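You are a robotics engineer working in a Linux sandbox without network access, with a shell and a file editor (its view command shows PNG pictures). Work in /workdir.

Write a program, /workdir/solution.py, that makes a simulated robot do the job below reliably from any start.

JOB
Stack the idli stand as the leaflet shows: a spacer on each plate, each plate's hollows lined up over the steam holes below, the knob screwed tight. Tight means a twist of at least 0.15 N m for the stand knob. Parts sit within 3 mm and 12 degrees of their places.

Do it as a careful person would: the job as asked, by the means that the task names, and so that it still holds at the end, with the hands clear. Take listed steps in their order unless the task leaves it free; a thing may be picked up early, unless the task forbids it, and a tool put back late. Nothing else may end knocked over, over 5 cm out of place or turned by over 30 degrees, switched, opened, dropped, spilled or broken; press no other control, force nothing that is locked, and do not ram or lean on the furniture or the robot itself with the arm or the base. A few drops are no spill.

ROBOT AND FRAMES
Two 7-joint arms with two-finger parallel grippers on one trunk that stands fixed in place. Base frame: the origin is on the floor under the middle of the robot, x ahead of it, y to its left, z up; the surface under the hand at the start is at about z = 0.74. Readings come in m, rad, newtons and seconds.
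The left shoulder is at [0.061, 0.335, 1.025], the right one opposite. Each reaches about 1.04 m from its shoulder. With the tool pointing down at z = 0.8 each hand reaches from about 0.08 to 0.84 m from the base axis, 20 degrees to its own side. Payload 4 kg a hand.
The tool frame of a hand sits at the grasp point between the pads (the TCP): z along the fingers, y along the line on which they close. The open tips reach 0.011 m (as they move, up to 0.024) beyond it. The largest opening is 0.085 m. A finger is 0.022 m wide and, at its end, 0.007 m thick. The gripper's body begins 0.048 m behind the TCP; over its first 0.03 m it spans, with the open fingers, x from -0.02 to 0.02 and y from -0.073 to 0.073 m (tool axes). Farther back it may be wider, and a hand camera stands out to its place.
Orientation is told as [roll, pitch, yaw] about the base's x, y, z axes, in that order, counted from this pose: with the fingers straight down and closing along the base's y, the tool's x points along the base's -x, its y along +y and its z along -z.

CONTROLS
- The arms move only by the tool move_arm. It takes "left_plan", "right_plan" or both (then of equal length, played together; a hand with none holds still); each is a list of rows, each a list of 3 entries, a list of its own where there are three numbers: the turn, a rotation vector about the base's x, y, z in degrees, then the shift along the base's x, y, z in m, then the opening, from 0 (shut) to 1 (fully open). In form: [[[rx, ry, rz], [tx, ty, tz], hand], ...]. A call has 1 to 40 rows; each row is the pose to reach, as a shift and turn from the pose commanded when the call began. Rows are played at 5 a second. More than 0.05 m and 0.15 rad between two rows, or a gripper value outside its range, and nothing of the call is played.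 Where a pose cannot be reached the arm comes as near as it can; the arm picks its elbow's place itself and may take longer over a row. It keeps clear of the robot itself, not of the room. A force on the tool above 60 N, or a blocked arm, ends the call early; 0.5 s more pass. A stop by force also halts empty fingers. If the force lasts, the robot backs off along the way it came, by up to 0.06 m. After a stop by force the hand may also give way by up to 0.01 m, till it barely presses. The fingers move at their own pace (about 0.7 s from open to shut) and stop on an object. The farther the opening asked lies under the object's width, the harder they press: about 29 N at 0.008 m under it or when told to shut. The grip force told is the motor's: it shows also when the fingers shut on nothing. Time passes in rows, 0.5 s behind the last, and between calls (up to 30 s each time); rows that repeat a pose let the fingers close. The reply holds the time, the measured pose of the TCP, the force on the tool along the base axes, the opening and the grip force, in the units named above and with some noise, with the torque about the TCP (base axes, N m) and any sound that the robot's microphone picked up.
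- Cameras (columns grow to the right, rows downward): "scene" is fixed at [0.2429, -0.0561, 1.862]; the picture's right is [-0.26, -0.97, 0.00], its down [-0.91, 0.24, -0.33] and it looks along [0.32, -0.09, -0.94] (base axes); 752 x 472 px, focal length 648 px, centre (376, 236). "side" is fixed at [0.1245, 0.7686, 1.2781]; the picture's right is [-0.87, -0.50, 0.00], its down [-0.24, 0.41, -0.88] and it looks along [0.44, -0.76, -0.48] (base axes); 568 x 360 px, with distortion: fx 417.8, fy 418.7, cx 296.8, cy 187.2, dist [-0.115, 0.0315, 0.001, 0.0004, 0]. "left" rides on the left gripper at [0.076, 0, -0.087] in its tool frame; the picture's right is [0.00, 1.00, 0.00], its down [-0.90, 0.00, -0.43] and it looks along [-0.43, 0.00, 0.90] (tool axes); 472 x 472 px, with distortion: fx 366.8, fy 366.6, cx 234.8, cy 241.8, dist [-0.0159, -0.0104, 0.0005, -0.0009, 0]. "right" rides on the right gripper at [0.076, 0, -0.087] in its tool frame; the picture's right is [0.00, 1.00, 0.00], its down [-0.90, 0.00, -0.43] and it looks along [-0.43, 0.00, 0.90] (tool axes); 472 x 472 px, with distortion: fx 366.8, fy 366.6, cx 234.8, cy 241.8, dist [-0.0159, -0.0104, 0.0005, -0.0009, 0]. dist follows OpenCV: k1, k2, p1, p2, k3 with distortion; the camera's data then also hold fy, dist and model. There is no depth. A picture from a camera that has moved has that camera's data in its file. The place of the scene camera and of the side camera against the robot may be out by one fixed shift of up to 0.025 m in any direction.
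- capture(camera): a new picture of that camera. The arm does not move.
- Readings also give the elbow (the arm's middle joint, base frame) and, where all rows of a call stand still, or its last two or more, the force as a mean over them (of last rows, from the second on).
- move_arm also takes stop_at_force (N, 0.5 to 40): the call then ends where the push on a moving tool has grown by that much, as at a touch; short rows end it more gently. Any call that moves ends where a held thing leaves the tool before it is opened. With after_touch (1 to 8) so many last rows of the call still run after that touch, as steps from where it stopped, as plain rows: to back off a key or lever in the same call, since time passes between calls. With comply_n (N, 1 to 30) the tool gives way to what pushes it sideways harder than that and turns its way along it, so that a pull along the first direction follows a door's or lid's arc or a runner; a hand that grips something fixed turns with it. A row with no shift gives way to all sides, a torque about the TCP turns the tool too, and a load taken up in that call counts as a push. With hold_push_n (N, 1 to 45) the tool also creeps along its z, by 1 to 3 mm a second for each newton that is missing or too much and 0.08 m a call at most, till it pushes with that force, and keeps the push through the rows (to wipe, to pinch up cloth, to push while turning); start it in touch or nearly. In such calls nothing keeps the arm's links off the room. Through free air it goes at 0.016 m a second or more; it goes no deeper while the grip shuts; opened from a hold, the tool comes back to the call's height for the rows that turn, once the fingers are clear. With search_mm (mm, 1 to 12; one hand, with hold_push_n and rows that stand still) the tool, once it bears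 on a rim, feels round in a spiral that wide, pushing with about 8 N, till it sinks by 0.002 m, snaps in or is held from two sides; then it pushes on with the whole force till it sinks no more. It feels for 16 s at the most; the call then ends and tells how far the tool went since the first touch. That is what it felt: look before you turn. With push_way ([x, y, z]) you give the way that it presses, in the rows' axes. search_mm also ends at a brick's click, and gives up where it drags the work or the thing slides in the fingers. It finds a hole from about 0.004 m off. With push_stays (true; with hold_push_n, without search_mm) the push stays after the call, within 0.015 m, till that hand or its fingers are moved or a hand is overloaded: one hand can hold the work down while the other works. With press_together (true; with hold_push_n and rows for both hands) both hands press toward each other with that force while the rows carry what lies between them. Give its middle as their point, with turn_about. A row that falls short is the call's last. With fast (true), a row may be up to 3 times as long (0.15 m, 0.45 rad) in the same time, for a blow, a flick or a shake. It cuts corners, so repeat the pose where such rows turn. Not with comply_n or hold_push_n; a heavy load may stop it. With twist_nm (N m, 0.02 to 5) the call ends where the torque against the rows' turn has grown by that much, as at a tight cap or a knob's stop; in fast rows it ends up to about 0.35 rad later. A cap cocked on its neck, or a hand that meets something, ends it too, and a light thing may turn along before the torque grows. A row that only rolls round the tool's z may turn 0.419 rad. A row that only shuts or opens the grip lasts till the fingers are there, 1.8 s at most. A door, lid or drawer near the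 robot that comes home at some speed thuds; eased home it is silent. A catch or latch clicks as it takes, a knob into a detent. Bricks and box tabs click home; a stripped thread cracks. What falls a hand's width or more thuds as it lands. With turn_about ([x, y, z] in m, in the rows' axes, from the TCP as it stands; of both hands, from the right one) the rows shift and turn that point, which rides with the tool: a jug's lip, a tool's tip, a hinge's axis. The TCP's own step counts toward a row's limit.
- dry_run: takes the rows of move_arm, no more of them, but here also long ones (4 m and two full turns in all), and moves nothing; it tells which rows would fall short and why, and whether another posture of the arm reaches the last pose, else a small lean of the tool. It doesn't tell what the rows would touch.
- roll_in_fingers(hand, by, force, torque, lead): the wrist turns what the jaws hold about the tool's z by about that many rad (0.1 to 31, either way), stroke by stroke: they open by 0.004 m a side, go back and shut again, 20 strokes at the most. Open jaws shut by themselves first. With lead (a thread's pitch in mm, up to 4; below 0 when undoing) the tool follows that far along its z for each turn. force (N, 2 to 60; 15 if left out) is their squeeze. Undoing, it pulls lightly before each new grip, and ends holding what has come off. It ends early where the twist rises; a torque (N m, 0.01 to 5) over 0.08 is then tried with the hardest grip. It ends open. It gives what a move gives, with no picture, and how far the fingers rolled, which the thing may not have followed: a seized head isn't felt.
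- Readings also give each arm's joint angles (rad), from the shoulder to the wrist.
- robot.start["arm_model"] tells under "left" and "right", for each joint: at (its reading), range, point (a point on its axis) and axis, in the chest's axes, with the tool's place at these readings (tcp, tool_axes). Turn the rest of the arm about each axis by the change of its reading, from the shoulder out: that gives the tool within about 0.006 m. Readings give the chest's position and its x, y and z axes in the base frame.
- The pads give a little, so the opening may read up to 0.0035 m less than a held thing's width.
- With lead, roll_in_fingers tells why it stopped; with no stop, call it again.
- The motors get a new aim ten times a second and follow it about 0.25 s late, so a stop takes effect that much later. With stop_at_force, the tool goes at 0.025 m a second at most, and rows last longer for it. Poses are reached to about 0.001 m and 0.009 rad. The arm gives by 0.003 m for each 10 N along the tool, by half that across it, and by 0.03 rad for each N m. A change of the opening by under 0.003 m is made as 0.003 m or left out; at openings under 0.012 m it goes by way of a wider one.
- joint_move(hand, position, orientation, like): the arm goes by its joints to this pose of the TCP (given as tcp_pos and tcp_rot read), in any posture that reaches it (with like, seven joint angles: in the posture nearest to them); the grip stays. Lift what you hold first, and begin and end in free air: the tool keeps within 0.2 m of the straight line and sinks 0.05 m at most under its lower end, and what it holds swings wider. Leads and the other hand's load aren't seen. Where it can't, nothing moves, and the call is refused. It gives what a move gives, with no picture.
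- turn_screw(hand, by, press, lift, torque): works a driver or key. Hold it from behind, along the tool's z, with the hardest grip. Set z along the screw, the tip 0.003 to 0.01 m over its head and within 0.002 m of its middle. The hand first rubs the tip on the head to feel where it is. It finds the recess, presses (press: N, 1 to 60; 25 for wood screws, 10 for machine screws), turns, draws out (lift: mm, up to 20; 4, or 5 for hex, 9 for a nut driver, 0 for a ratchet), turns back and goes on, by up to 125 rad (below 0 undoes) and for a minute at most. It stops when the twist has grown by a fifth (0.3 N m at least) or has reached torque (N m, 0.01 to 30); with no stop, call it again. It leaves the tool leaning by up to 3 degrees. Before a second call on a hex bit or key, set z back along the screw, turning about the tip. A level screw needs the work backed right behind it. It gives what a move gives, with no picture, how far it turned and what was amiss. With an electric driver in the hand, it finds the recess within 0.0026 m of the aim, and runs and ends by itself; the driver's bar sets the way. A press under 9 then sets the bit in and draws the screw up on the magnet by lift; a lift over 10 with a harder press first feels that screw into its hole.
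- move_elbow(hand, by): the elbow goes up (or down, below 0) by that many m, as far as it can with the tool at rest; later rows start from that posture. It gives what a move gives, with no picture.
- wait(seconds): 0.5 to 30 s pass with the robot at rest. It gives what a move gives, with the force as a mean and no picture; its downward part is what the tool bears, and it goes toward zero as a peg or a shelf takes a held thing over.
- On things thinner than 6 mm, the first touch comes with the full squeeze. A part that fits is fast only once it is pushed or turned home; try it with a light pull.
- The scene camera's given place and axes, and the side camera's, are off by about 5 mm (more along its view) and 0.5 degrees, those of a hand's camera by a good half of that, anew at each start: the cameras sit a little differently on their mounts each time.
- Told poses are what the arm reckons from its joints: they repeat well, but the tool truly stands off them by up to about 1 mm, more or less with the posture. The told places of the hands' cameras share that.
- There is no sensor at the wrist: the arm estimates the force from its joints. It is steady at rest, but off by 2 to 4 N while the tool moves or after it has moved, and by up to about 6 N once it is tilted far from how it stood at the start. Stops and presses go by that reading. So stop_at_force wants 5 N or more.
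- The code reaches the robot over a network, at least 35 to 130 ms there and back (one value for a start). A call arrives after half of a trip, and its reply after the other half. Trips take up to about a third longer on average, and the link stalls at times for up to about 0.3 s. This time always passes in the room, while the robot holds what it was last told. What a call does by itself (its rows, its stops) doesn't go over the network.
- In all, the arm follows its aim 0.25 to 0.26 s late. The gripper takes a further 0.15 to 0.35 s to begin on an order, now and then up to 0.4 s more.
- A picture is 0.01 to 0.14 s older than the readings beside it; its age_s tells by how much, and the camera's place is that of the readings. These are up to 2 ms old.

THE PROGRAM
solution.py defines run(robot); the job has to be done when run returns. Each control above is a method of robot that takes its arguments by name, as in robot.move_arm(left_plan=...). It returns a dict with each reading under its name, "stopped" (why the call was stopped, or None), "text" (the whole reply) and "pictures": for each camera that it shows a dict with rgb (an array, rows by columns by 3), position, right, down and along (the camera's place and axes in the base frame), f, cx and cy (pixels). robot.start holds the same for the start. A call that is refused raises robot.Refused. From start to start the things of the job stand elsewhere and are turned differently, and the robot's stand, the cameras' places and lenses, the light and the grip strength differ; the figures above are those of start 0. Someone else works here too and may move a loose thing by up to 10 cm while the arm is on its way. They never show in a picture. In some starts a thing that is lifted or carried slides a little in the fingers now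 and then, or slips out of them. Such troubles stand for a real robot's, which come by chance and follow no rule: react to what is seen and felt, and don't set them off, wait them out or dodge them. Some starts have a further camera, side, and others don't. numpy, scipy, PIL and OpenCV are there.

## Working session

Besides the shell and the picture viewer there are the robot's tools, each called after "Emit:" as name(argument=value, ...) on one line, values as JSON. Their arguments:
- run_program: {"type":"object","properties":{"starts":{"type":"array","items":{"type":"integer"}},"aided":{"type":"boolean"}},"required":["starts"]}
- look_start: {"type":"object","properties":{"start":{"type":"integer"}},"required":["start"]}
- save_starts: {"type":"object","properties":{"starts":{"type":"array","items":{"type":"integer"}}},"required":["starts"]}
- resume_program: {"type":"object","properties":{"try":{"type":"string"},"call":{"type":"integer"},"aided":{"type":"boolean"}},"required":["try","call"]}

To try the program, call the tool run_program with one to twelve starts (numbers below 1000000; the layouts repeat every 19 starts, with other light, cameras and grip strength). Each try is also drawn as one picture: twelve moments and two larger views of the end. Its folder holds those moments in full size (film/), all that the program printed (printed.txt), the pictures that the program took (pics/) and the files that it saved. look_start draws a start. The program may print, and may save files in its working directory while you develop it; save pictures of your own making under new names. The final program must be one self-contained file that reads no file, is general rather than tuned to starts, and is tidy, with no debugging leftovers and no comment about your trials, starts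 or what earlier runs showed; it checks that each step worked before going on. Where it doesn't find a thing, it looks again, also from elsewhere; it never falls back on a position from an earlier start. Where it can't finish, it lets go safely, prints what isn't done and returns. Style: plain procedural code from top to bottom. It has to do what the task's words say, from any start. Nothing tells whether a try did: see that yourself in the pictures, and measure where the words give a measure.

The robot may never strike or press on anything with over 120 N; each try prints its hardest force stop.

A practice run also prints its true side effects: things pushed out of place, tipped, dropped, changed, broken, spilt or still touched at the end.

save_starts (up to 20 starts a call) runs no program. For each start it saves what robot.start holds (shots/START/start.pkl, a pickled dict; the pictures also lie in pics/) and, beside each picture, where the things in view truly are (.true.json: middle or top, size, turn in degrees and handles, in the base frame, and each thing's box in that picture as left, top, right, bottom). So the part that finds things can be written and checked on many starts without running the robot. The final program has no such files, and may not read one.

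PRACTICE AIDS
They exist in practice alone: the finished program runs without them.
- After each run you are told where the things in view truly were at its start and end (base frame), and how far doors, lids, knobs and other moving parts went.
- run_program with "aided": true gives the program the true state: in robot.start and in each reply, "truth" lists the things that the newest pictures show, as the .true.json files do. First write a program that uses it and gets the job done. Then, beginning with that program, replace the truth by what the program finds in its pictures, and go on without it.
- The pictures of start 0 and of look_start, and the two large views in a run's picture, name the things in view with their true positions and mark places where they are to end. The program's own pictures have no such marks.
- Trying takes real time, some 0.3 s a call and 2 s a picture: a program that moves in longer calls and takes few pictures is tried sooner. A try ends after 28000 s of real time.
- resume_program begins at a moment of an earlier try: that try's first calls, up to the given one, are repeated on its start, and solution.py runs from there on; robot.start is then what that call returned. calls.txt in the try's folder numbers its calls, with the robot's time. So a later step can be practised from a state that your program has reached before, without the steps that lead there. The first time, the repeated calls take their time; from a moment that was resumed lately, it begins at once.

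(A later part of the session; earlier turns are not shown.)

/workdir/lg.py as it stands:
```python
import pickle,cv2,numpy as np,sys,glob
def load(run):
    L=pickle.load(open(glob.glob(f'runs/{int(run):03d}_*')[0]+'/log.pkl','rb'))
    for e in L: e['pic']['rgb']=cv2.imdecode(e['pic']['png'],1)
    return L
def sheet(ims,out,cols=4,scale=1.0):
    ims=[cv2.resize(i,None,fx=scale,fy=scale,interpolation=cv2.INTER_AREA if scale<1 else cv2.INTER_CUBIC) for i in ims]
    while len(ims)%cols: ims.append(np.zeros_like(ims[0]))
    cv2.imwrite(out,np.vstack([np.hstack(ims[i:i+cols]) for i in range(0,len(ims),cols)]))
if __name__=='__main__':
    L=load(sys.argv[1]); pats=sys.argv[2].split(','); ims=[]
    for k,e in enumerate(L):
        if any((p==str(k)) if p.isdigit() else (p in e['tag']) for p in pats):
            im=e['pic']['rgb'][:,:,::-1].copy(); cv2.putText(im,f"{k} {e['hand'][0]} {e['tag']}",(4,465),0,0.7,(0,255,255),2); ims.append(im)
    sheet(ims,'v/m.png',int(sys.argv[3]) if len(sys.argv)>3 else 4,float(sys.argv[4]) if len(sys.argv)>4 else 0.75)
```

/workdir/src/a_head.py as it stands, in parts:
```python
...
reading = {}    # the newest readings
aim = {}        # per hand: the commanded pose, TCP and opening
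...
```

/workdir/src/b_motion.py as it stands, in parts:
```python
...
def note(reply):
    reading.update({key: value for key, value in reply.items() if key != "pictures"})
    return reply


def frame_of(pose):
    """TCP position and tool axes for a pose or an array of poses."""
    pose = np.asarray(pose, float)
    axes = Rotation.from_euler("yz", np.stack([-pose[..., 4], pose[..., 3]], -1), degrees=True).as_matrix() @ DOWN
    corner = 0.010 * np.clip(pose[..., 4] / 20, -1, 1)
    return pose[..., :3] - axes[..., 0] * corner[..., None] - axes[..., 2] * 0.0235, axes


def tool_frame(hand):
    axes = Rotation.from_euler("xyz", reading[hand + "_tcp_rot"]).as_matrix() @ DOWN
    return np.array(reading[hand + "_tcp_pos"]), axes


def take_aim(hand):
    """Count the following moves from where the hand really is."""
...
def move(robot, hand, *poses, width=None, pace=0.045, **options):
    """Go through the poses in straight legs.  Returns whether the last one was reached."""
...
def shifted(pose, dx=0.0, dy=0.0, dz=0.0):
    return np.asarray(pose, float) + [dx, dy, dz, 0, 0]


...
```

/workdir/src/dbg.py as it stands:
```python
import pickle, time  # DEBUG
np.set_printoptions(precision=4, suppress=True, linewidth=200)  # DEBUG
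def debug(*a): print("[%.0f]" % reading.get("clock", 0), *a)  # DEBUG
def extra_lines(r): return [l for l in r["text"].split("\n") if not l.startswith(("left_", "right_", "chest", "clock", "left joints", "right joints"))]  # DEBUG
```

```bash
cd /workdir && cut -c1-200 runs/009_start4/printed.txt | sed -e "s/{'hold_push_n': /{/" | head -75
```

```text
[410] start knob ([0.552, -0.046, 0.919], -41.0) base ([0.552, -0.046], 86.0) rel 233.0 [102.0, 57.0, 102.0, 148.0]
[415] roll -180 {6} went 165 [0.5521, -0.0462, 0.9349] [-0.2, 2.5, 6.7] [-0.33, 0.02, 0.19] 0.0315 []
[415] stroke 0 knob ([0.552, -0.046, 0.918], 138.0) base ([0.552, -0.046], 86.0) rel 52.0 [102.0, 57.0, 102.0, 148.0]
[421] roll 180 {} went -146 [0.5518, -0.0459, 0.9307] [0.4, 1.1, 0.2] [0.02, 0.05, 0.22] 0.044 []
[428] roll -180 {6} went 164 [0.5521, -0.046, 0.9302] [-0.5, 0.0, 4.3] [0.08, 0.12, -0.01] 0.0315 []
[428] stroke 1 knob ([0.552, -0.046, 0.918], -42.0) base ([0.552, -0.046], 86.0) rel 232.0 [102.0, 57.0, 102.0, 148.0]
[434] roll 180 {} went -163 [0.5519, -0.0458, 0.926] [0.6, 0.9, -0.3] [-0.13, 0.03, 0.0] 0.0435 []
[441] roll -180 {6} went 164 [0.5521, -0.0464, 0.9253] [-1.7, 0.4, 5.5] [0.1, -0.08, -0.15] 0.0312 []
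[441] stroke 2 knob ([0.552, -0.046, 0.917], 138.0) base ([0.552, -0.046], 86.0) rel 52.0 [102.0, 57.0, 102.0, 148.0]
[447] roll 180 {} went -162 [0.5517, -0.0457, 0.9216] [-0.5, 0.0, 0.5] [0.0, -0.04, 0.14] 0.0447 []
[454] roll -180 {6} went 164 [0.552, -0.0467, 0.9211] [-0.8, 0.8, 5.4] [0.0, 0.21, -0.15] 0.0312 []
[454] stroke 3 knob ([0.552, -0.046, 0.916], -42.0) base ([0.552, -0.046], 86.0) rel 232.0 [102.0, 57.0, 102.0, 148.0]
[460] roll 180 {} went -163 [0.5521, -0.0459, 0.9163] [0.0, 0.3, 0.0] [0.07, 0.04, -0.07] 0.0445 []
[467] roll -180 {6} went 164 [0.552, -0.0465, 0.9168] [-0.6, 0.2, 5.5] [0.1, 0.18, 0.23] 0.0312 []
[467] stroke 4 knob ([0.552, -0.046, 0.916], 138.0) base ([0.552, -0.046], 86.0) rel 52.0 [102.0, 57.0, 102.0, 148.0]
[473] roll 180 {} went -164 [0.5515, -0.046, 0.9121] [-0.5, 0.5, 0.9] [0.02, -0.18, -0.05] 0.0445 []
[480] roll -180 {6} went 164 [0.552, -0.0464, 0.9117] [-1.6, 1.2, 5.3] [0.06, 0.07, -0.04] 0.0312 []
[480] stroke 5 knob ([0.552, -0.046, 0.915], -42.0) base ([0.552, -0.046], 86.0) rel 232.0 [102.0, 57.0, 102.0, 148.0]
[486] roll 180 {} went -163 [0.5522, -0.0461, 0.9078] [0.5, 0.6, -0.4] [0.07, 0.22, 0.12] 0.0445 []
[493] roll -180 {6} went 165 [0.5522, -0.0464, 0.9071] [-1.2, 0.1, 5.1] [0.17, 0.13, 0.09] 0.0315 []
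[493] stroke 6 knob ([0.552, -0.046, 0.914], 138.0) base ([0.552, -0.046], 86.0) rel 52.0 [102.0, 57.0, 102.0, 148.0]
[499] roll 180 {} went -166 [0.5513, -0.0461, 0.9027] [0.4, 0.0, 0.3] [0.13, -0.02, 0.11] 0.0445 []
[506] roll -180 {6} went 163 [0.5523, -0.0464, 0.9007] [-2.0, 2.4, 4.0] [0.1, 0.0, 0.22] 0.0328 []
[506] stroke 7 knob ([0.553, -0.046, 0.914], -42.0) base ([0.553, -0.046], 86.0) rel 232.0 [102.0, 57.0, 102.0, 148.0]
[513] roll 180 {} went -162 [0.5521, -0.0459, 0.894] [0.3, 1.1, -0.8] [-0.18, 0.01, -0.01] 0.044 []
[520] roll -180 {6} went 163 [0.5521, -0.0469, 0.8932] [0.2, 1.3, 5.4] [0.07, -0.31, 0.22] 0.0285 []
[520] stroke 8 knob ([0.552, -0.046, 0.913], 138.0) base ([0.552, -0.046], 86.0) rel 52.0 [102.0, 57.0, 102.0, -17.0]
[526] roll 180 {} went -161 [0.5513, -0.0464, 0.889] [-0.8, 1.3, -0.4] [-0.11, -0.18, 0.06] 0.0445 []
[533] roll -180 {6} went 165 [0.5522, -0.0474, 0.89] [0.1, -0.3, 6.0] [-0.15, 0.07, 0.21] 0.0307 []
[533] stroke 9 knob ([0.552, -0.046, 0.913], -42.0) base ([0.552, -0.046], 86.0) rel 232.0 [102.0, 56.0, 101.0, 170.0]
[539] roll 180 {} went -166 [0.5524, -0.0456, 0.8889] [-0.1, 1.2, 5.1] [-0.03, -0.15, 0.27] 0.0447 []
[546] roll -180 {6} went 163 [0.5522, -0.0474, 0.89] [1.2, -1.3, 5.7] [-0.01, 0.26, 0.01] 0.0305 []
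[546] stroke 10 knob ([0.552, -0.046, 0.912], 138.0) base ([0.552, -0.046], 86.0) rel 52.0 [102.0, 57.0, 102.0, 163.0]
[552] roll 180 {} went -162 [0.5524, -0.0458, 0.8888] [0.7, 0.5, 5.3] [-0.03, -0.07, 0.14] 0.0445 []
[556]    push [-8.0, 3.7, 30.3] [0.25, 0.17, 0.07]
[558] roll -15 {30} went 14 [0.5529, -0.0459, 0.8906] [-5.9, 3.5, 30.6] [-0.01, 0.13, 0.06] 0.0295 []
[558] tight knob ([0.553, -0.047, 0.912], 123.0) base ([0.553, -0.047], 86.0) rel 37.0 [102.0, 57.0, 102.0, -46.0]
[559] roll -15 {30} went 14 [0.5533, -0.046, 0.8905] [-5.6, 4.3, 29.8] [0.15, 0.27, 0.17] 0.0295 []
[559] tight knob ([0.553, -0.047, 0.912], 108.0) base ([0.553, -0.047], 86.0) rel 22.0 [102.0, 57.0, 102.0, -60.0]
[561] roll -15 {30} went 14 [0.5535, -0.0462, 0.8906] [-3.9, 2.7, 28.3] [0.33, -0.08, 0.11] 0.0295 []
[561] tight knob ([0.553, -0.047, 0.912], 93.0) base ([0.553, -0.047], 86.0) rel 7.0 [102.0, 57.0, 102.0, -74.0]
[563] roll -15 {30} went 14 [0.554, -0.0464, 0.8905] [-5.5, 4.2, 31.3] [0.1, -0.16, -0.01] 0.0295 []
[563] tight knob ([0.553, -0.047, 0.912], 78.0) base ([0.553, -0.047], 86.0) rel 352.0 [102.0, 57.0, 102.0, -87.0]
[565] roll -15 {30} went 14 [0.5543, -0.0467, 0.8903] [-3.6, 4.4, 29.5] [-0.4, 0.05, 0.12] 0.0295 []
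[565] tight knob ([0.553, -0.047, 0.912], 63.0) base ([0.553, -0.047], 86.0) rel 337.0 [102.0, 57.0, 102.0, -99.0]
[567] roll -15 {30} went 14 [0.5546, -0.0472, 0.8902] [-2.6, 3.2, 31.0] [-0.2, 0.24, 0.14] 0.0295 []
[567] tight knob ([0.553, -0.047, 0.912], 48.0) base ([0.553, -0.047], 86.0) rel 322.0 [102.0, 57.0, 102.0, -108.0]
[568] roll -15 {30} went 14 [0.5548, -0.0477, 0.89] [-4.9, 3.6, 29.0] [-0.09, -0.14, 0.26] 0.0295 []
[568] tight knob ([0.553, -0.047, 0.912], 33.0) base ([0.553, -0.047], 86.0) rel 307.0 [102.0, 56.0, 102.0, -122.0]
[570] roll -15 {30} went 14 [0.5547, -0.0482, 0.8899] [-3.5, 1.7, 29.3] [-0.38, 0.09, 0.08] 0.0295 []
[570] tight knob ([0.553, -0.047, 0.911], 18.0) base ([0.553, -0.047], 86.0) rel 292.0 [102.0, 56.0, 102.0, -137.0]
[576] roll 120 {} went -109 [0.5549, -0.0449, 0.8878] [-2.1, 3.9, 27.4] [-0.04, -0.01, -0.11] 0.0475 []
[578] regrip knob ([0.553, -0.047, 0.911], 19.0) base ([0.553, -0.047], 86.0) rel 293.0 [102.0, 58.0, 105.0, -19.0]
[580]    push [-1.5, 4.4, 29.9] [0.0, 0.12, -0.02]
[582] roll -15 {30} went 14 [0.5541, -0.046, 0.8903] [-4.7, 3.4, 30.5] [-0.09, -0.15, -0.03] 0.0293 []
[582] tight knob ([0.553, -0.047, 0.911], 4.0) base ([0.553, -0.047], 86.0) rel 278.0 [102.0, 58.0, 105.0, -33.0]
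[583] roll -15 {30} went 14 [0.5543, -0.0465, 0.8902] [-3.7, 4.1, 31.0] [-0.07, 0.19, 0.15] 0.0293 []
[583] tight knob ([0.553, -0.047, 0.911], -11.0) base ([0.553, -0.047], 86.0) rel 263.0 [102.0, 58.0, 104.0, -47.0]
[585] roll -15 {30} went 14 [0.5546, -0.0467, 0.8901] [-1.9, 3.4, 29.4] [-0.18, 0.17, 0.14] 0.0293 []
[585] tight knob ([0.553, -0.047, 0.911], -26.0) base ([0.553, -0.047], 86.0) rel 248.0 [102.0, 57.0, 103.0, -54.0]
[587] roll -15 {30} went 14 [0.5549, -0.047, 0.89] [-2.1, 2.9, 29.7] [0.02, 0.38, 0.06] 0.0293 []
[587] tight knob ([0.553, -0.047, 0.911], -41.0) base ([0.553, -0.047], 86.0) rel 233.0 [102.0, 56.0, 102.0, -55.0]
[589] roll -15 {30} went 14 [0.5551, -0.0474, 0.8899] [-2.8, 1.8, 28.3] [-0.04, 0.23, 0.15] 0.0293 []
[589] tight knob ([0.554, -0.047, 0.911], -55.0) base ([0.554, -0.047], 86.0) rel 219.0 [102.0, 56.0, 102.0, -55.0]
[591] roll -15 {30} went 14 [0.5553, -0.0478, 0.8901] [-0.4, 1.1, 29.1] [-0.29, 0.22, 0.19] 0.0293 []
[591] tight knob ([0.554, -0.047, 0.911], -71.0) base ([0.554, -0.047], 86.0) rel 203.0 [101.0, 56.0, 101.0, -56.0]
[592] roll -15 {30} went 14 [0.5552, -0.0483, 0.89] [-3.0, 2.3, 29.8] [-0.33, 0.01, 0.16] 0.0293 []
[592] tight knob ([0.554, -0.047, 0.911], -85.0) base ([0.554, -0.047], 86.0) rel 189.0 [101.0, 56.0, 101.0, -56.0]
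[594] roll -15 {30} went 14 [0.5552, -0.0487, 0.8898] [-2.6, 1.6, 29.7] [-0.56, 0.07, 0.23] 0.0293 []
[594] tight knob ([0.554, -0.047, 0.911], -100.0) base ([0.554, -0.047], 86.0) rel 174.0 [101.0, 56.0, 101.0, -56.0]
[600] roll 120 {} went -111 [0.5535, -0.0466, 0.8829] [-2.4, 3.9, 23.3] [-0.23, -0.09, 0.12] 0.0493 []
[602] regrip knob ([0.554, -0.047, 0.911], -100.0) base ([0.554, -0.047], 86.0) rel 174.0 [102.0, 56.0, 102.0, -55.0]
[604]    push [-3.7, 2.1, 29.8] [0.1, 0.14, 0.11]
[606] roll -15 {30} went 13 [0.5541, -0.0465, 0.8888] [-3.5, 4.1, 29.5] [-0.06, 0.27, 0.54] 0.0305 []
[606] tight knob ([0.554, -0.047, 0.911], -112.0) base ([0.554, -0.047], 86.0) rel 162.0 [101.0, 56.0, 101.0, -56.0]
```

```bash
cd /workdir && awk '$2>=128 && $2<=133 || $2>=247 && $2<=253 || $2>=285 && $2<=291' runs/007_start4/calls.txt; cat > src/x_peck.py <<'E'
def run(robot):
    note(robot.start); hand = HAND
    take_aim(hand); aim[hand]["width"] = 0.006
    over = aim[hand]["pose"].copy(); over[:2] = ROD
    def tr():
        r = note(robot.capture(camera=hand)); T = r["truth"]; T = T["things"] if isinstance(T, dict) else T
        return [(t["centre"], t["tilt"]) for t in T if "base" in t["name"] or t["centre"][2] > 0.89 and "leaf" not in t["name"]]
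    debug(over, tr())
    for axis in (0, 1):
        for o in (0, -0.8, 0.8, -1.6, 1.6, -2.4, 2.4, -3.2, 3.2, -5, 5):
            p = over.copy(); p[axis] += o / 1000
            move(robot, hand, shifted(p, dz=0.004), p, pace=0.004)
            f0 = np.array(reading[hand + "_ft_force"])
            ok = move(robot, hand, shifted(p, dz=-0.011), pace=0.001, stop_at_force=5)
            tcp, _ = tool_frame(hand); d = (tcp - frame_of(over)[0]) * 1000
            print("xy"[axis], o, ok, d.round(1), (np.array(reading[hand + "_ft_force"]) - f0).round(1), tr() if abs(o) > 2 and o > 0 else "")
            move(robot, hand, shifted(aim[hand]["pose"], dz=over[2] - aim[hand]["pose"][2] + 0.002), pace=0.004)
E
(cat src/a_head.py src/dbg.py src/b_motion.py | grep -v "move fell short"; echo 'HAND="left"; ROD=[0.552,-0.046]'; cat src/x_peck.py) > solution.py
```

```text
62 129.0 s move_arm
63 129.1 s capture
64 129.1 s capture
65 131.9 s move_arm
129 249.9 s move_arm
130 249.9 s capture
131 250.0 s capture
132 252.3 s move_arm
133 252.4 s capture
149 287.4 s move_arm
150 287.4 s capture
151 287.5 s capture
152 289.9 s move_arm
153 289.9 s capture
```

Emit:
resume_program(try="007_start4", call=64, aided=true)

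```text
start 4: the program ran to its end; ended at 264 s after 73 calls; force stops 0; side effects: idli plate0 is still touched; picture: runs/010_start4/film.png
truly, at the start (base frame, m): idli stand base middle [0.552, -0.046, 0.824], turned 86.0 degrees; idli plate middle [0.617, 0.165, 0.754], turned 102.0 degrees; plate spacer middle [0.46, 0.13, 0.748], turned -90.0 degrees; idli plate middle [0.625, -0.262, 0.754], turned 87.0 degrees; plate spacer middle [0.418, -0.03, 0.748], turned 102.0 degrees; idli plate middle [0.447, 0.305, 0.754], turned 123.0 degrees; plate spacer middle [0.391, 0.145, 0.748], turned 88.0 degrees; idli plate middle [0.434, -0.386, 0.754], turned 96.0 degrees; plate spacer middle [0.452, -0.193, 0.748], turned -115.0 degrees; stand knob middle [0.464, 0.083, 0.755], turned -42.0 degrees; idli stand leaflet middle [0.864, -0.016, 0.873], turned -86.0 degrees
truly, at the end (base frame, m): idli stand base middle [0.547, -0.046, 0.824], turned 87.0 degrees; idli plate middle [0.552, -0.041, 0.916], turned 103.0 degrees; plate spacer middle [0.46, 0.13, 0.748], turned -90.0 degrees; idli plate middle [0.625, -0.262, 0.754], turned 87.0 degrees; plate spacer middle [0.418, -0.03, 0.748], turned 102.0 degrees; idli plate middle [0.447, 0.305, 0.754], turned 123.0 degrees; plate spacer middle [0.391, 0.145, 0.748], turned 88.0 degrees; idli plate middle [0.434, -0.386, 0.754], turned 96.0 degrees; plate spacer middle [0.452, -0.193, 0.748], turned -115.0 degrees; stand knob middle [0.464, 0.083, 0.755], turned -42.0 degrees; idli stand leaflet middle [0.864, -0.016, 0.873], turned -86.0 degrees
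[129] [   0.552    -0.046     0.918  -104.8971   36.8985] [([0.552, -0.046, 0.824], 0), ([0.552, -0.047, 0.915], 0)]
x 0 True [  0.    0.2 -11.5] [ 1.1 -0.3 -0.5] 
x -0.8 True [ -0.4   0.4 -11.4] [ 0.6  0.3 -1.7] 
x 0.8 True [  0.4   0.1 -11.6] [-0.7  0.3 -0.1] 
x -1.6 True [ -1.5   0.3 -11.1] [-0.8  0.  -0.3] 
x 1.6 False [ 2.1 -0.  -4.9] [1.3 1.4 1.5] 
x -2.4 True [ -3.2   0.3 -11.2] [ 1.6 -1.9  1.7] 
x 2.4 False [ 2.3 -0.1 -4.6] [ 1.9 -0.8  3.7] [([0.55, -0.046, 0.824], 0), ([0.554, -0.047, 0.91], 0)]
x -3.2 True [ -2.8   0.3 -11. ] [-0.6 -1.1  1.3] 
x 3.2 False [ 3.4  0.2 -4.6] [0.6 0.2 1.8] [([0.55, -0.046, 0.824], 0), ([0.555, -0.046, 0.91], 0)]
x -5 True [ -5.3  -0.  -11.2] [ 0.   0.1 -0.4] 
x 5 False [ 5.6 -0.2 -4.9] [0.7 0.3 2.4] [([0.547, -0.046, 0.824], 0), ([0.557, -0.047, 0.91], 0)]
y 0 False [ 0.2  0.6 -4.8] [0.8 0.4 2. ] 
y -0.8 False [ 0.1 -1.3 -4.8] [0.6 0.5 2. ] 
y 0.8 False [-0.4  0.8 -4.7] [-0.4  1.5  2.2] 
y -1.6 False [ 0.1 -1.6 -4.7] [-0.3 -0.7  1.8] 
y 1.6 False [ 0.   1.7 -4.8] [ 0.5 -0.5  1.6] 
y -2.4 False [ 0.  -2.7 -4.7] [-1.4  1.   1.5] 
y 2.4 False [-0.2  2.6 -4.8] [-0.6 -1.6  3. ] [([0.547, -0.046, 0.824], 0), ([0.552, -0.044, 0.91], 0)]
y -3.2 False [ 0.1 -3.2 -5.1] [-0.9 -1.5  1.7] 
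y 3.2 False [ 0.1  3.2 -4.6] [-0.5 -0.1  4.1] [([0.547, -0.046, 0.824], 0), ([0.552, -0.043, 0.91], 0)]
y -5 False [ 0.3 -5.2 -4.8] [ 0.2 -0.6  0.7] 
y 5 False [ 0.   5.3 -4.8] [1.  0.1 1.2] [([0.547, -0.046, 0.824], 0), ([0.552, -0.041, 0.91], 0)]
```

```bash
cd /workdir && sed -i 's/stop_at_force=5/stop_at_force=13/; s/for o in (0, -0.8, 0.8, -1.6, 1.6, -2.4, 2.4, -3.2, 3.2, -5, 5)/for o in (0, -1.2, 1.2, -1.8, 1.8, -2.4, 2.4, -3.2, 3.2)/; s/if abs(o) > 2 and o > 0/if o > 2/' src/x_peck.py && (cat src/a_head.py src/dbg.py src/b_motion.py | grep -v "move fell short"; echo 'HAND="right"; ROD=[0.552,-0.046]'; cat src/x_peck.py) > solution.py
```

```text
(no output)
```

Emit:
resume_program(try="007_start4", call=131, aided=true)

```text
start 4: the program ran to its end; ended at 372 s after 59 calls; force stops 0; side effects: idli spacer1 is still touched; picture: runs/011_start4/film.png
truly, at the start (base frame, m): idli stand base middle [0.552, -0.046, 0.824], turned 86.0 degrees; idli plate middle [0.617, 0.165, 0.754], turned 102.0 degrees; plate spacer middle [0.46, 0.13, 0.748], turned -90.0 degrees; idli plate middle [0.625, -0.262, 0.754], turned 87.0 degrees; plate spacer middle [0.418, -0.03, 0.748], turned 102.0 degrees; idli plate middle [0.447, 0.305, 0.754], turned 123.0 degrees; plate spacer middle [0.391, 0.145, 0.748], turned 88.0 degrees; idli plate middle [0.434, -0.386, 0.754], turned 96.0 degrees; plate spacer middle [0.452, -0.193, 0.748], turned -115.0 degrees; stand knob middle [0.464, 0.083, 0.755], turned -42.0 degrees; idli stand leaflet middle [0.864, -0.016, 0.873], turned -86.0 degrees
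truly, at the end (base frame, m): idli stand base middle [0.552, -0.048, 0.824], turned 86.0 degrees; idli plate middle [0.552, -0.048, 0.77], turned 102.0 degrees; plate spacer middle [0.46, 0.13, 0.748], turned -90.0 degrees; idli plate middle [0.552, -0.048, 0.802], turned 57.0 degrees; plate spacer middle [0.552, -0.043, 0.917], turned 100.0 degrees; idli plate middle [0.447, 0.305, 0.754], turned 123.0 degrees; plate spacer middle [0.391, 0.145, 0.748], turned 88.0 degrees; idli plate middle [0.434, -0.386, 0.754], turned 96.0 degrees; plate spacer middle [0.552, -0.048, 0.792], turned -116.0 degrees; stand knob middle [0.464, 0.083, 0.755], turned -42.0 degrees; idli stand leaflet middle [0.864, -0.016, 0.873], turned -86.0 degrees
[250] [  0.552   -0.046    0.916  -44.9772  25.0956] [([0.553, -0.046, 0.824], 0), ([0.555, -0.046, 0.921], 0)]
x 0 True [ -0.3   0.1 -10.8] [ 0.6 -0.8 -0.5] 
x -1.2 True [ -1.   -0.1 -11. ] [ 0.7 -0.2  0.4] 
x 1.2 True [  0.7  -0.1 -10.3] [0.  0.9 0.1] 
x -1.8 True [ -1.9  -0.1 -11.3] [-0.2  1.   0.2] 
x 1.8 True [ 0.7 -0.  -6.4] [-2.3 -0.7  8.8] 
x -2.4 True [ -1.9  -0.2 -12.5] [1.  0.2 0.1] 
x 2.4 False [ 2.4 -0.3 -4.8] [-2.1 -1.2  9.7] [([0.551, -0.046, 0.824], 0), ([0.555, -0.046, 0.916], 0)]
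x -3.2 True [ -3.1   0.1 -11.1] [-1.   0.1 -0.9] 
x 3.2 False [ 3.3  0.3 -5.1] [-3.  -2.6 10.3] [([0.55, -0.046, 0.824], 0), ([0.556, -0.046, 0.916], 0)]
y 0 True [ -0.1  -0.2 -11.3] [ 0.9  0.8 -1. ] 
y -1.2 True [ -0.2  -1.  -10.9] [-0.7  1.2  0.7] 
y 1.2 True [ -0.3   1.  -10.5] [-0.6 -1.2  1.4] 
y -1.8 True [ -0.2  -1.5 -11.2] [ 0.  -0.2  1.3] 
y 1.8 False [ 0.1  2.2 -4.9] [-1.4 -0.2 10. ] 
y -2.4 True [ -0.9  -2.4 -11.3] [1.6 2.  0.5] 
y 2.4 False [ 0.1  2.6 -4.9] [-2.4 -0.1 10.3] [([0.552, -0.048, 0.824], 0), ([0.553, -0.044, 0.916], 0)]
y -3.2 True [ -0.2  -2.9 -10.7] [0.7 0.  0.7] 
y 3.2 False [ 0.   3.5 -4.8] [-2.3 -1.1  9.8] [([0.552, -0.048, 0.824], 0), ([0.552, -0.043, 0.916], 0)]
```

Emit:
resume_program(try="007_start4", call=151, aided=true)

```text
start 4: the program ran to its end; ended at 409 s after 59 calls; force stops 0; side effects: idli plate3 is still touched; picture: runs/012_start4/film.png
truly, at the start (base frame, m): idli stand base middle [0.552, -0.046, 0.824], turned 86.0 degrees; idli plate middle [0.617, 0.165, 0.754], turned 102.0 degrees; plate spacer middle [0.46, 0.13, 0.748], turned -90.0 degrees; idli plate middle [0.625, -0.262, 0.754], turned 87.0 degrees; plate spacer middle [0.418, -0.03, 0.748], turned 102.0 degrees; idli plate middle [0.447, 0.305, 0.754], turned 123.0 degrees; plate spacer middle [0.391, 0.145, 0.748], turned 88.0 degrees; idli plate middle [0.434, -0.386, 0.754], turned 96.0 degrees; plate spacer middle [0.452, -0.193, 0.748], turned -115.0 degrees; stand knob middle [0.464, 0.083, 0.755], turned -42.0 degrees; idli stand leaflet middle [0.864, -0.016, 0.873], turned -86.0 degrees
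truly, at the end (base frame, m): idli stand base middle [0.552, -0.048, 0.824], turned 86.0 degrees; idli plate middle [0.552, -0.049, 0.77], turned 102.0 degrees; plate spacer middle [0.46, 0.13, 0.748], turned -90.0 degrees; idli plate middle [0.552, -0.049, 0.802], turned 57.0 degrees; plate spacer middle [0.552, -0.049, 0.824], turned 129.0 degrees; idli plate middle [0.447, 0.305, 0.754], turned 123.0 degrees; plate spacer middle [0.391, 0.145, 0.748], turned 88.0 degrees; idli plate middle [0.552, -0.043, 0.912], turned 102.0 degrees; stand knob middle [0.464, 0.083, 0.755], turned -42.0 degrees; idli stand leaflet middle [0.864, -0.016, 0.873], turned -86.0 degrees
[288] [  0.552   -0.046    0.9181 125.8694  24.6945] [([0.553, -0.046, 0.824], 0), ([0.555, -0.047, 0.915], 0)]
x 0 True [  0.4  -0.2 -11.2] [0.3 1.5 1.4] 
x -1.2 True [ -0.8  -0.1 -10.9] [2.5 0.  0.2] 
x 1.2 True [  0.9   0.3 -10.8] [-0.4  0.2 -0.4] 
x -1.8 True [ -1.1   0.3 -10.9] [1.7 1.  0.5] 
x 1.8 False [ 2.5  0.4 -5. ] [-1.4 -1.5  8.3] 
x -2.4 True [ -2.8   0.3 -11.2] [ 1.2 -0.4  0.9] 
x 2.4 False [ 2.7 -0.2 -4.9] [-1.7 -1.5 10.6] [([0.55, -0.046, 0.824], 0), ([0.555, -0.046, 0.91], 0)]
x -3.2 True [ -3.   -0.  -10.5] [0.2 0.1 1.7] 
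x 3.2 False [ 3.4 -0.2 -5.1] [-1.2 -0.7  9.2] [([0.55, -0.046, 0.824], 0), ([0.556, -0.046, 0.91], 0)]
y 0 True [-1.   0.2 -6.8] [-2.4 -1.1  5.9] 
y -1.2 True [ -0.3  -1.  -11.6] [-1.8  0.9  0.7] 
y 1.2 True [  0.3   0.5 -12.6] [-0.5 -1.5  0. ] 
y -1.8 True [ -0.5  -1.8 -11.2] [ 1.   1.3 -0.4] 
y 1.8 False [ 0.3  2.  -5.2] [-1.9 -0.1  9.3] 
y -2.4 True [ -0.   -1.9 -10.9] [ 0.4 -0.7  0. ] 
y 2.4 False [ 0.3  2.3 -5. ] [-1.4 -0.5  9.3] [([0.552, -0.047, 0.824], 0), ([0.552, -0.044, 0.91], 0)]
y -3.2 True [ -0.9  -3.2 -10.8] [ 0.4  2.2 -0.2] 
y 3.2 False [-0.2  3.  -5.2] [-2.4  0.1 10.5] [([0.552, -0.048, 0.824], 0), ([0.552, -0.043, 0.91], 1)]
```

```bash
cd /workdir && python lg.py 7 "top ,watch plate" 4 0.8
```

```text
(no output)
```

View /workdir/v/m.png

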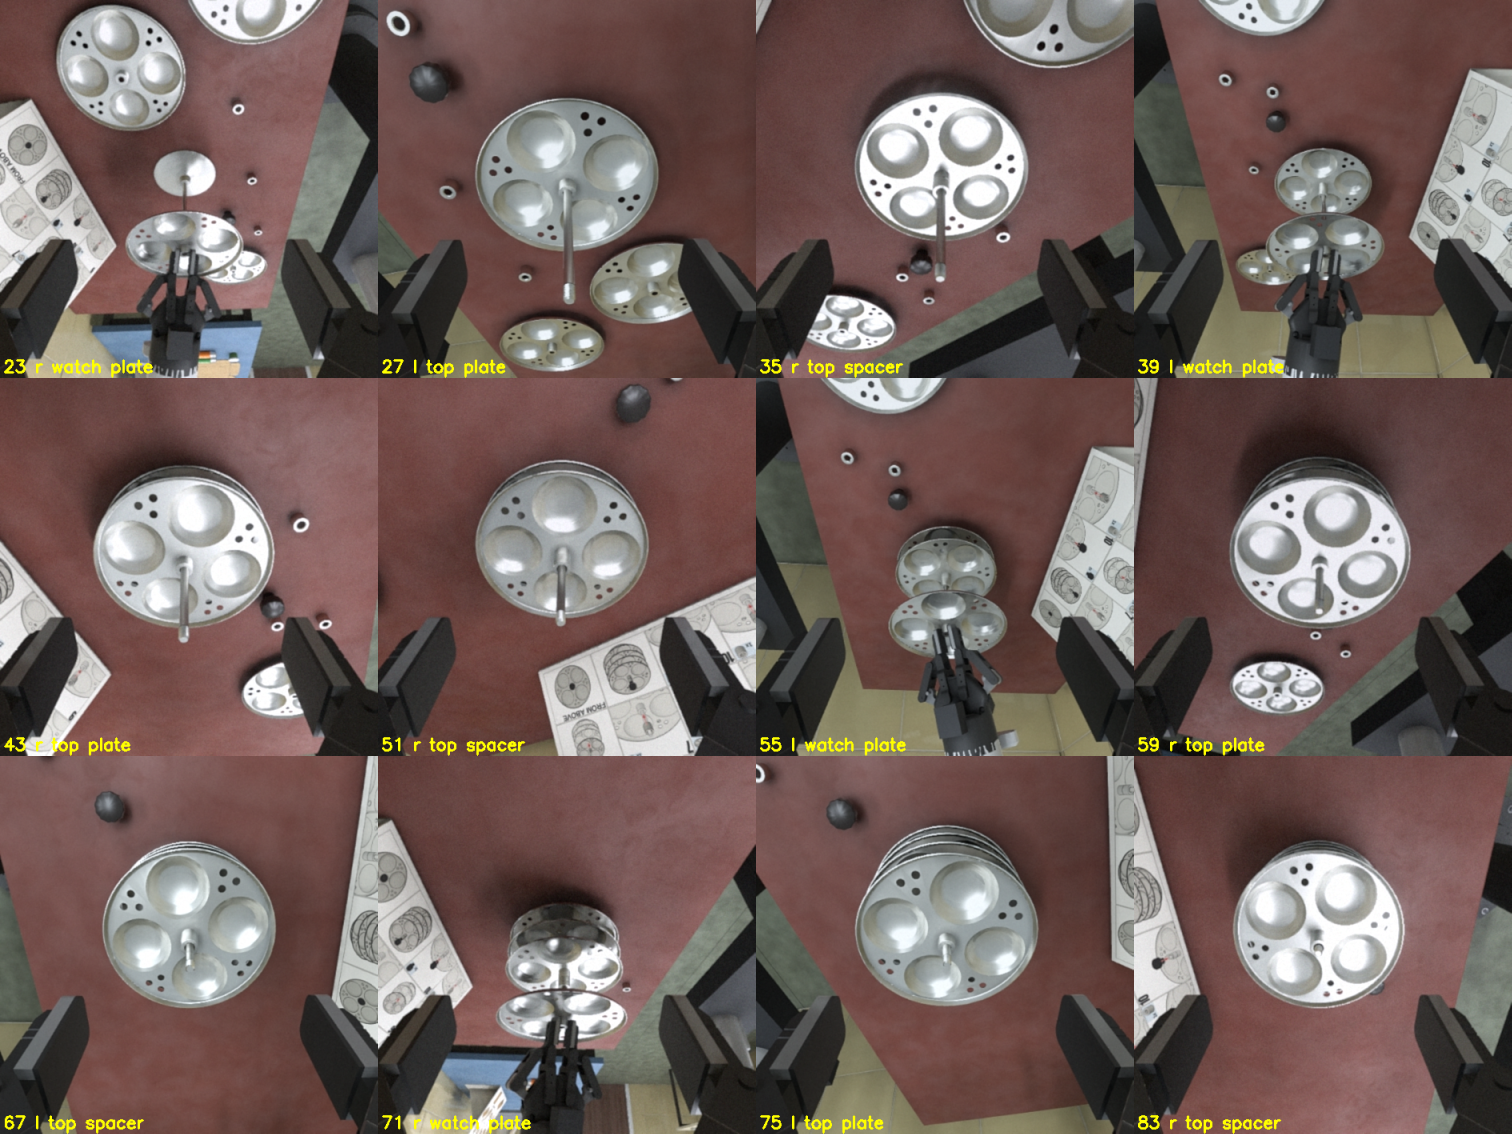

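```bash
cd /workdir && python lg.py 7 "high spacer,low spacer,held spacer,over spacer,high knob,low knob,held knob,over knob" 4 0.62
```

```text
(no output)
```

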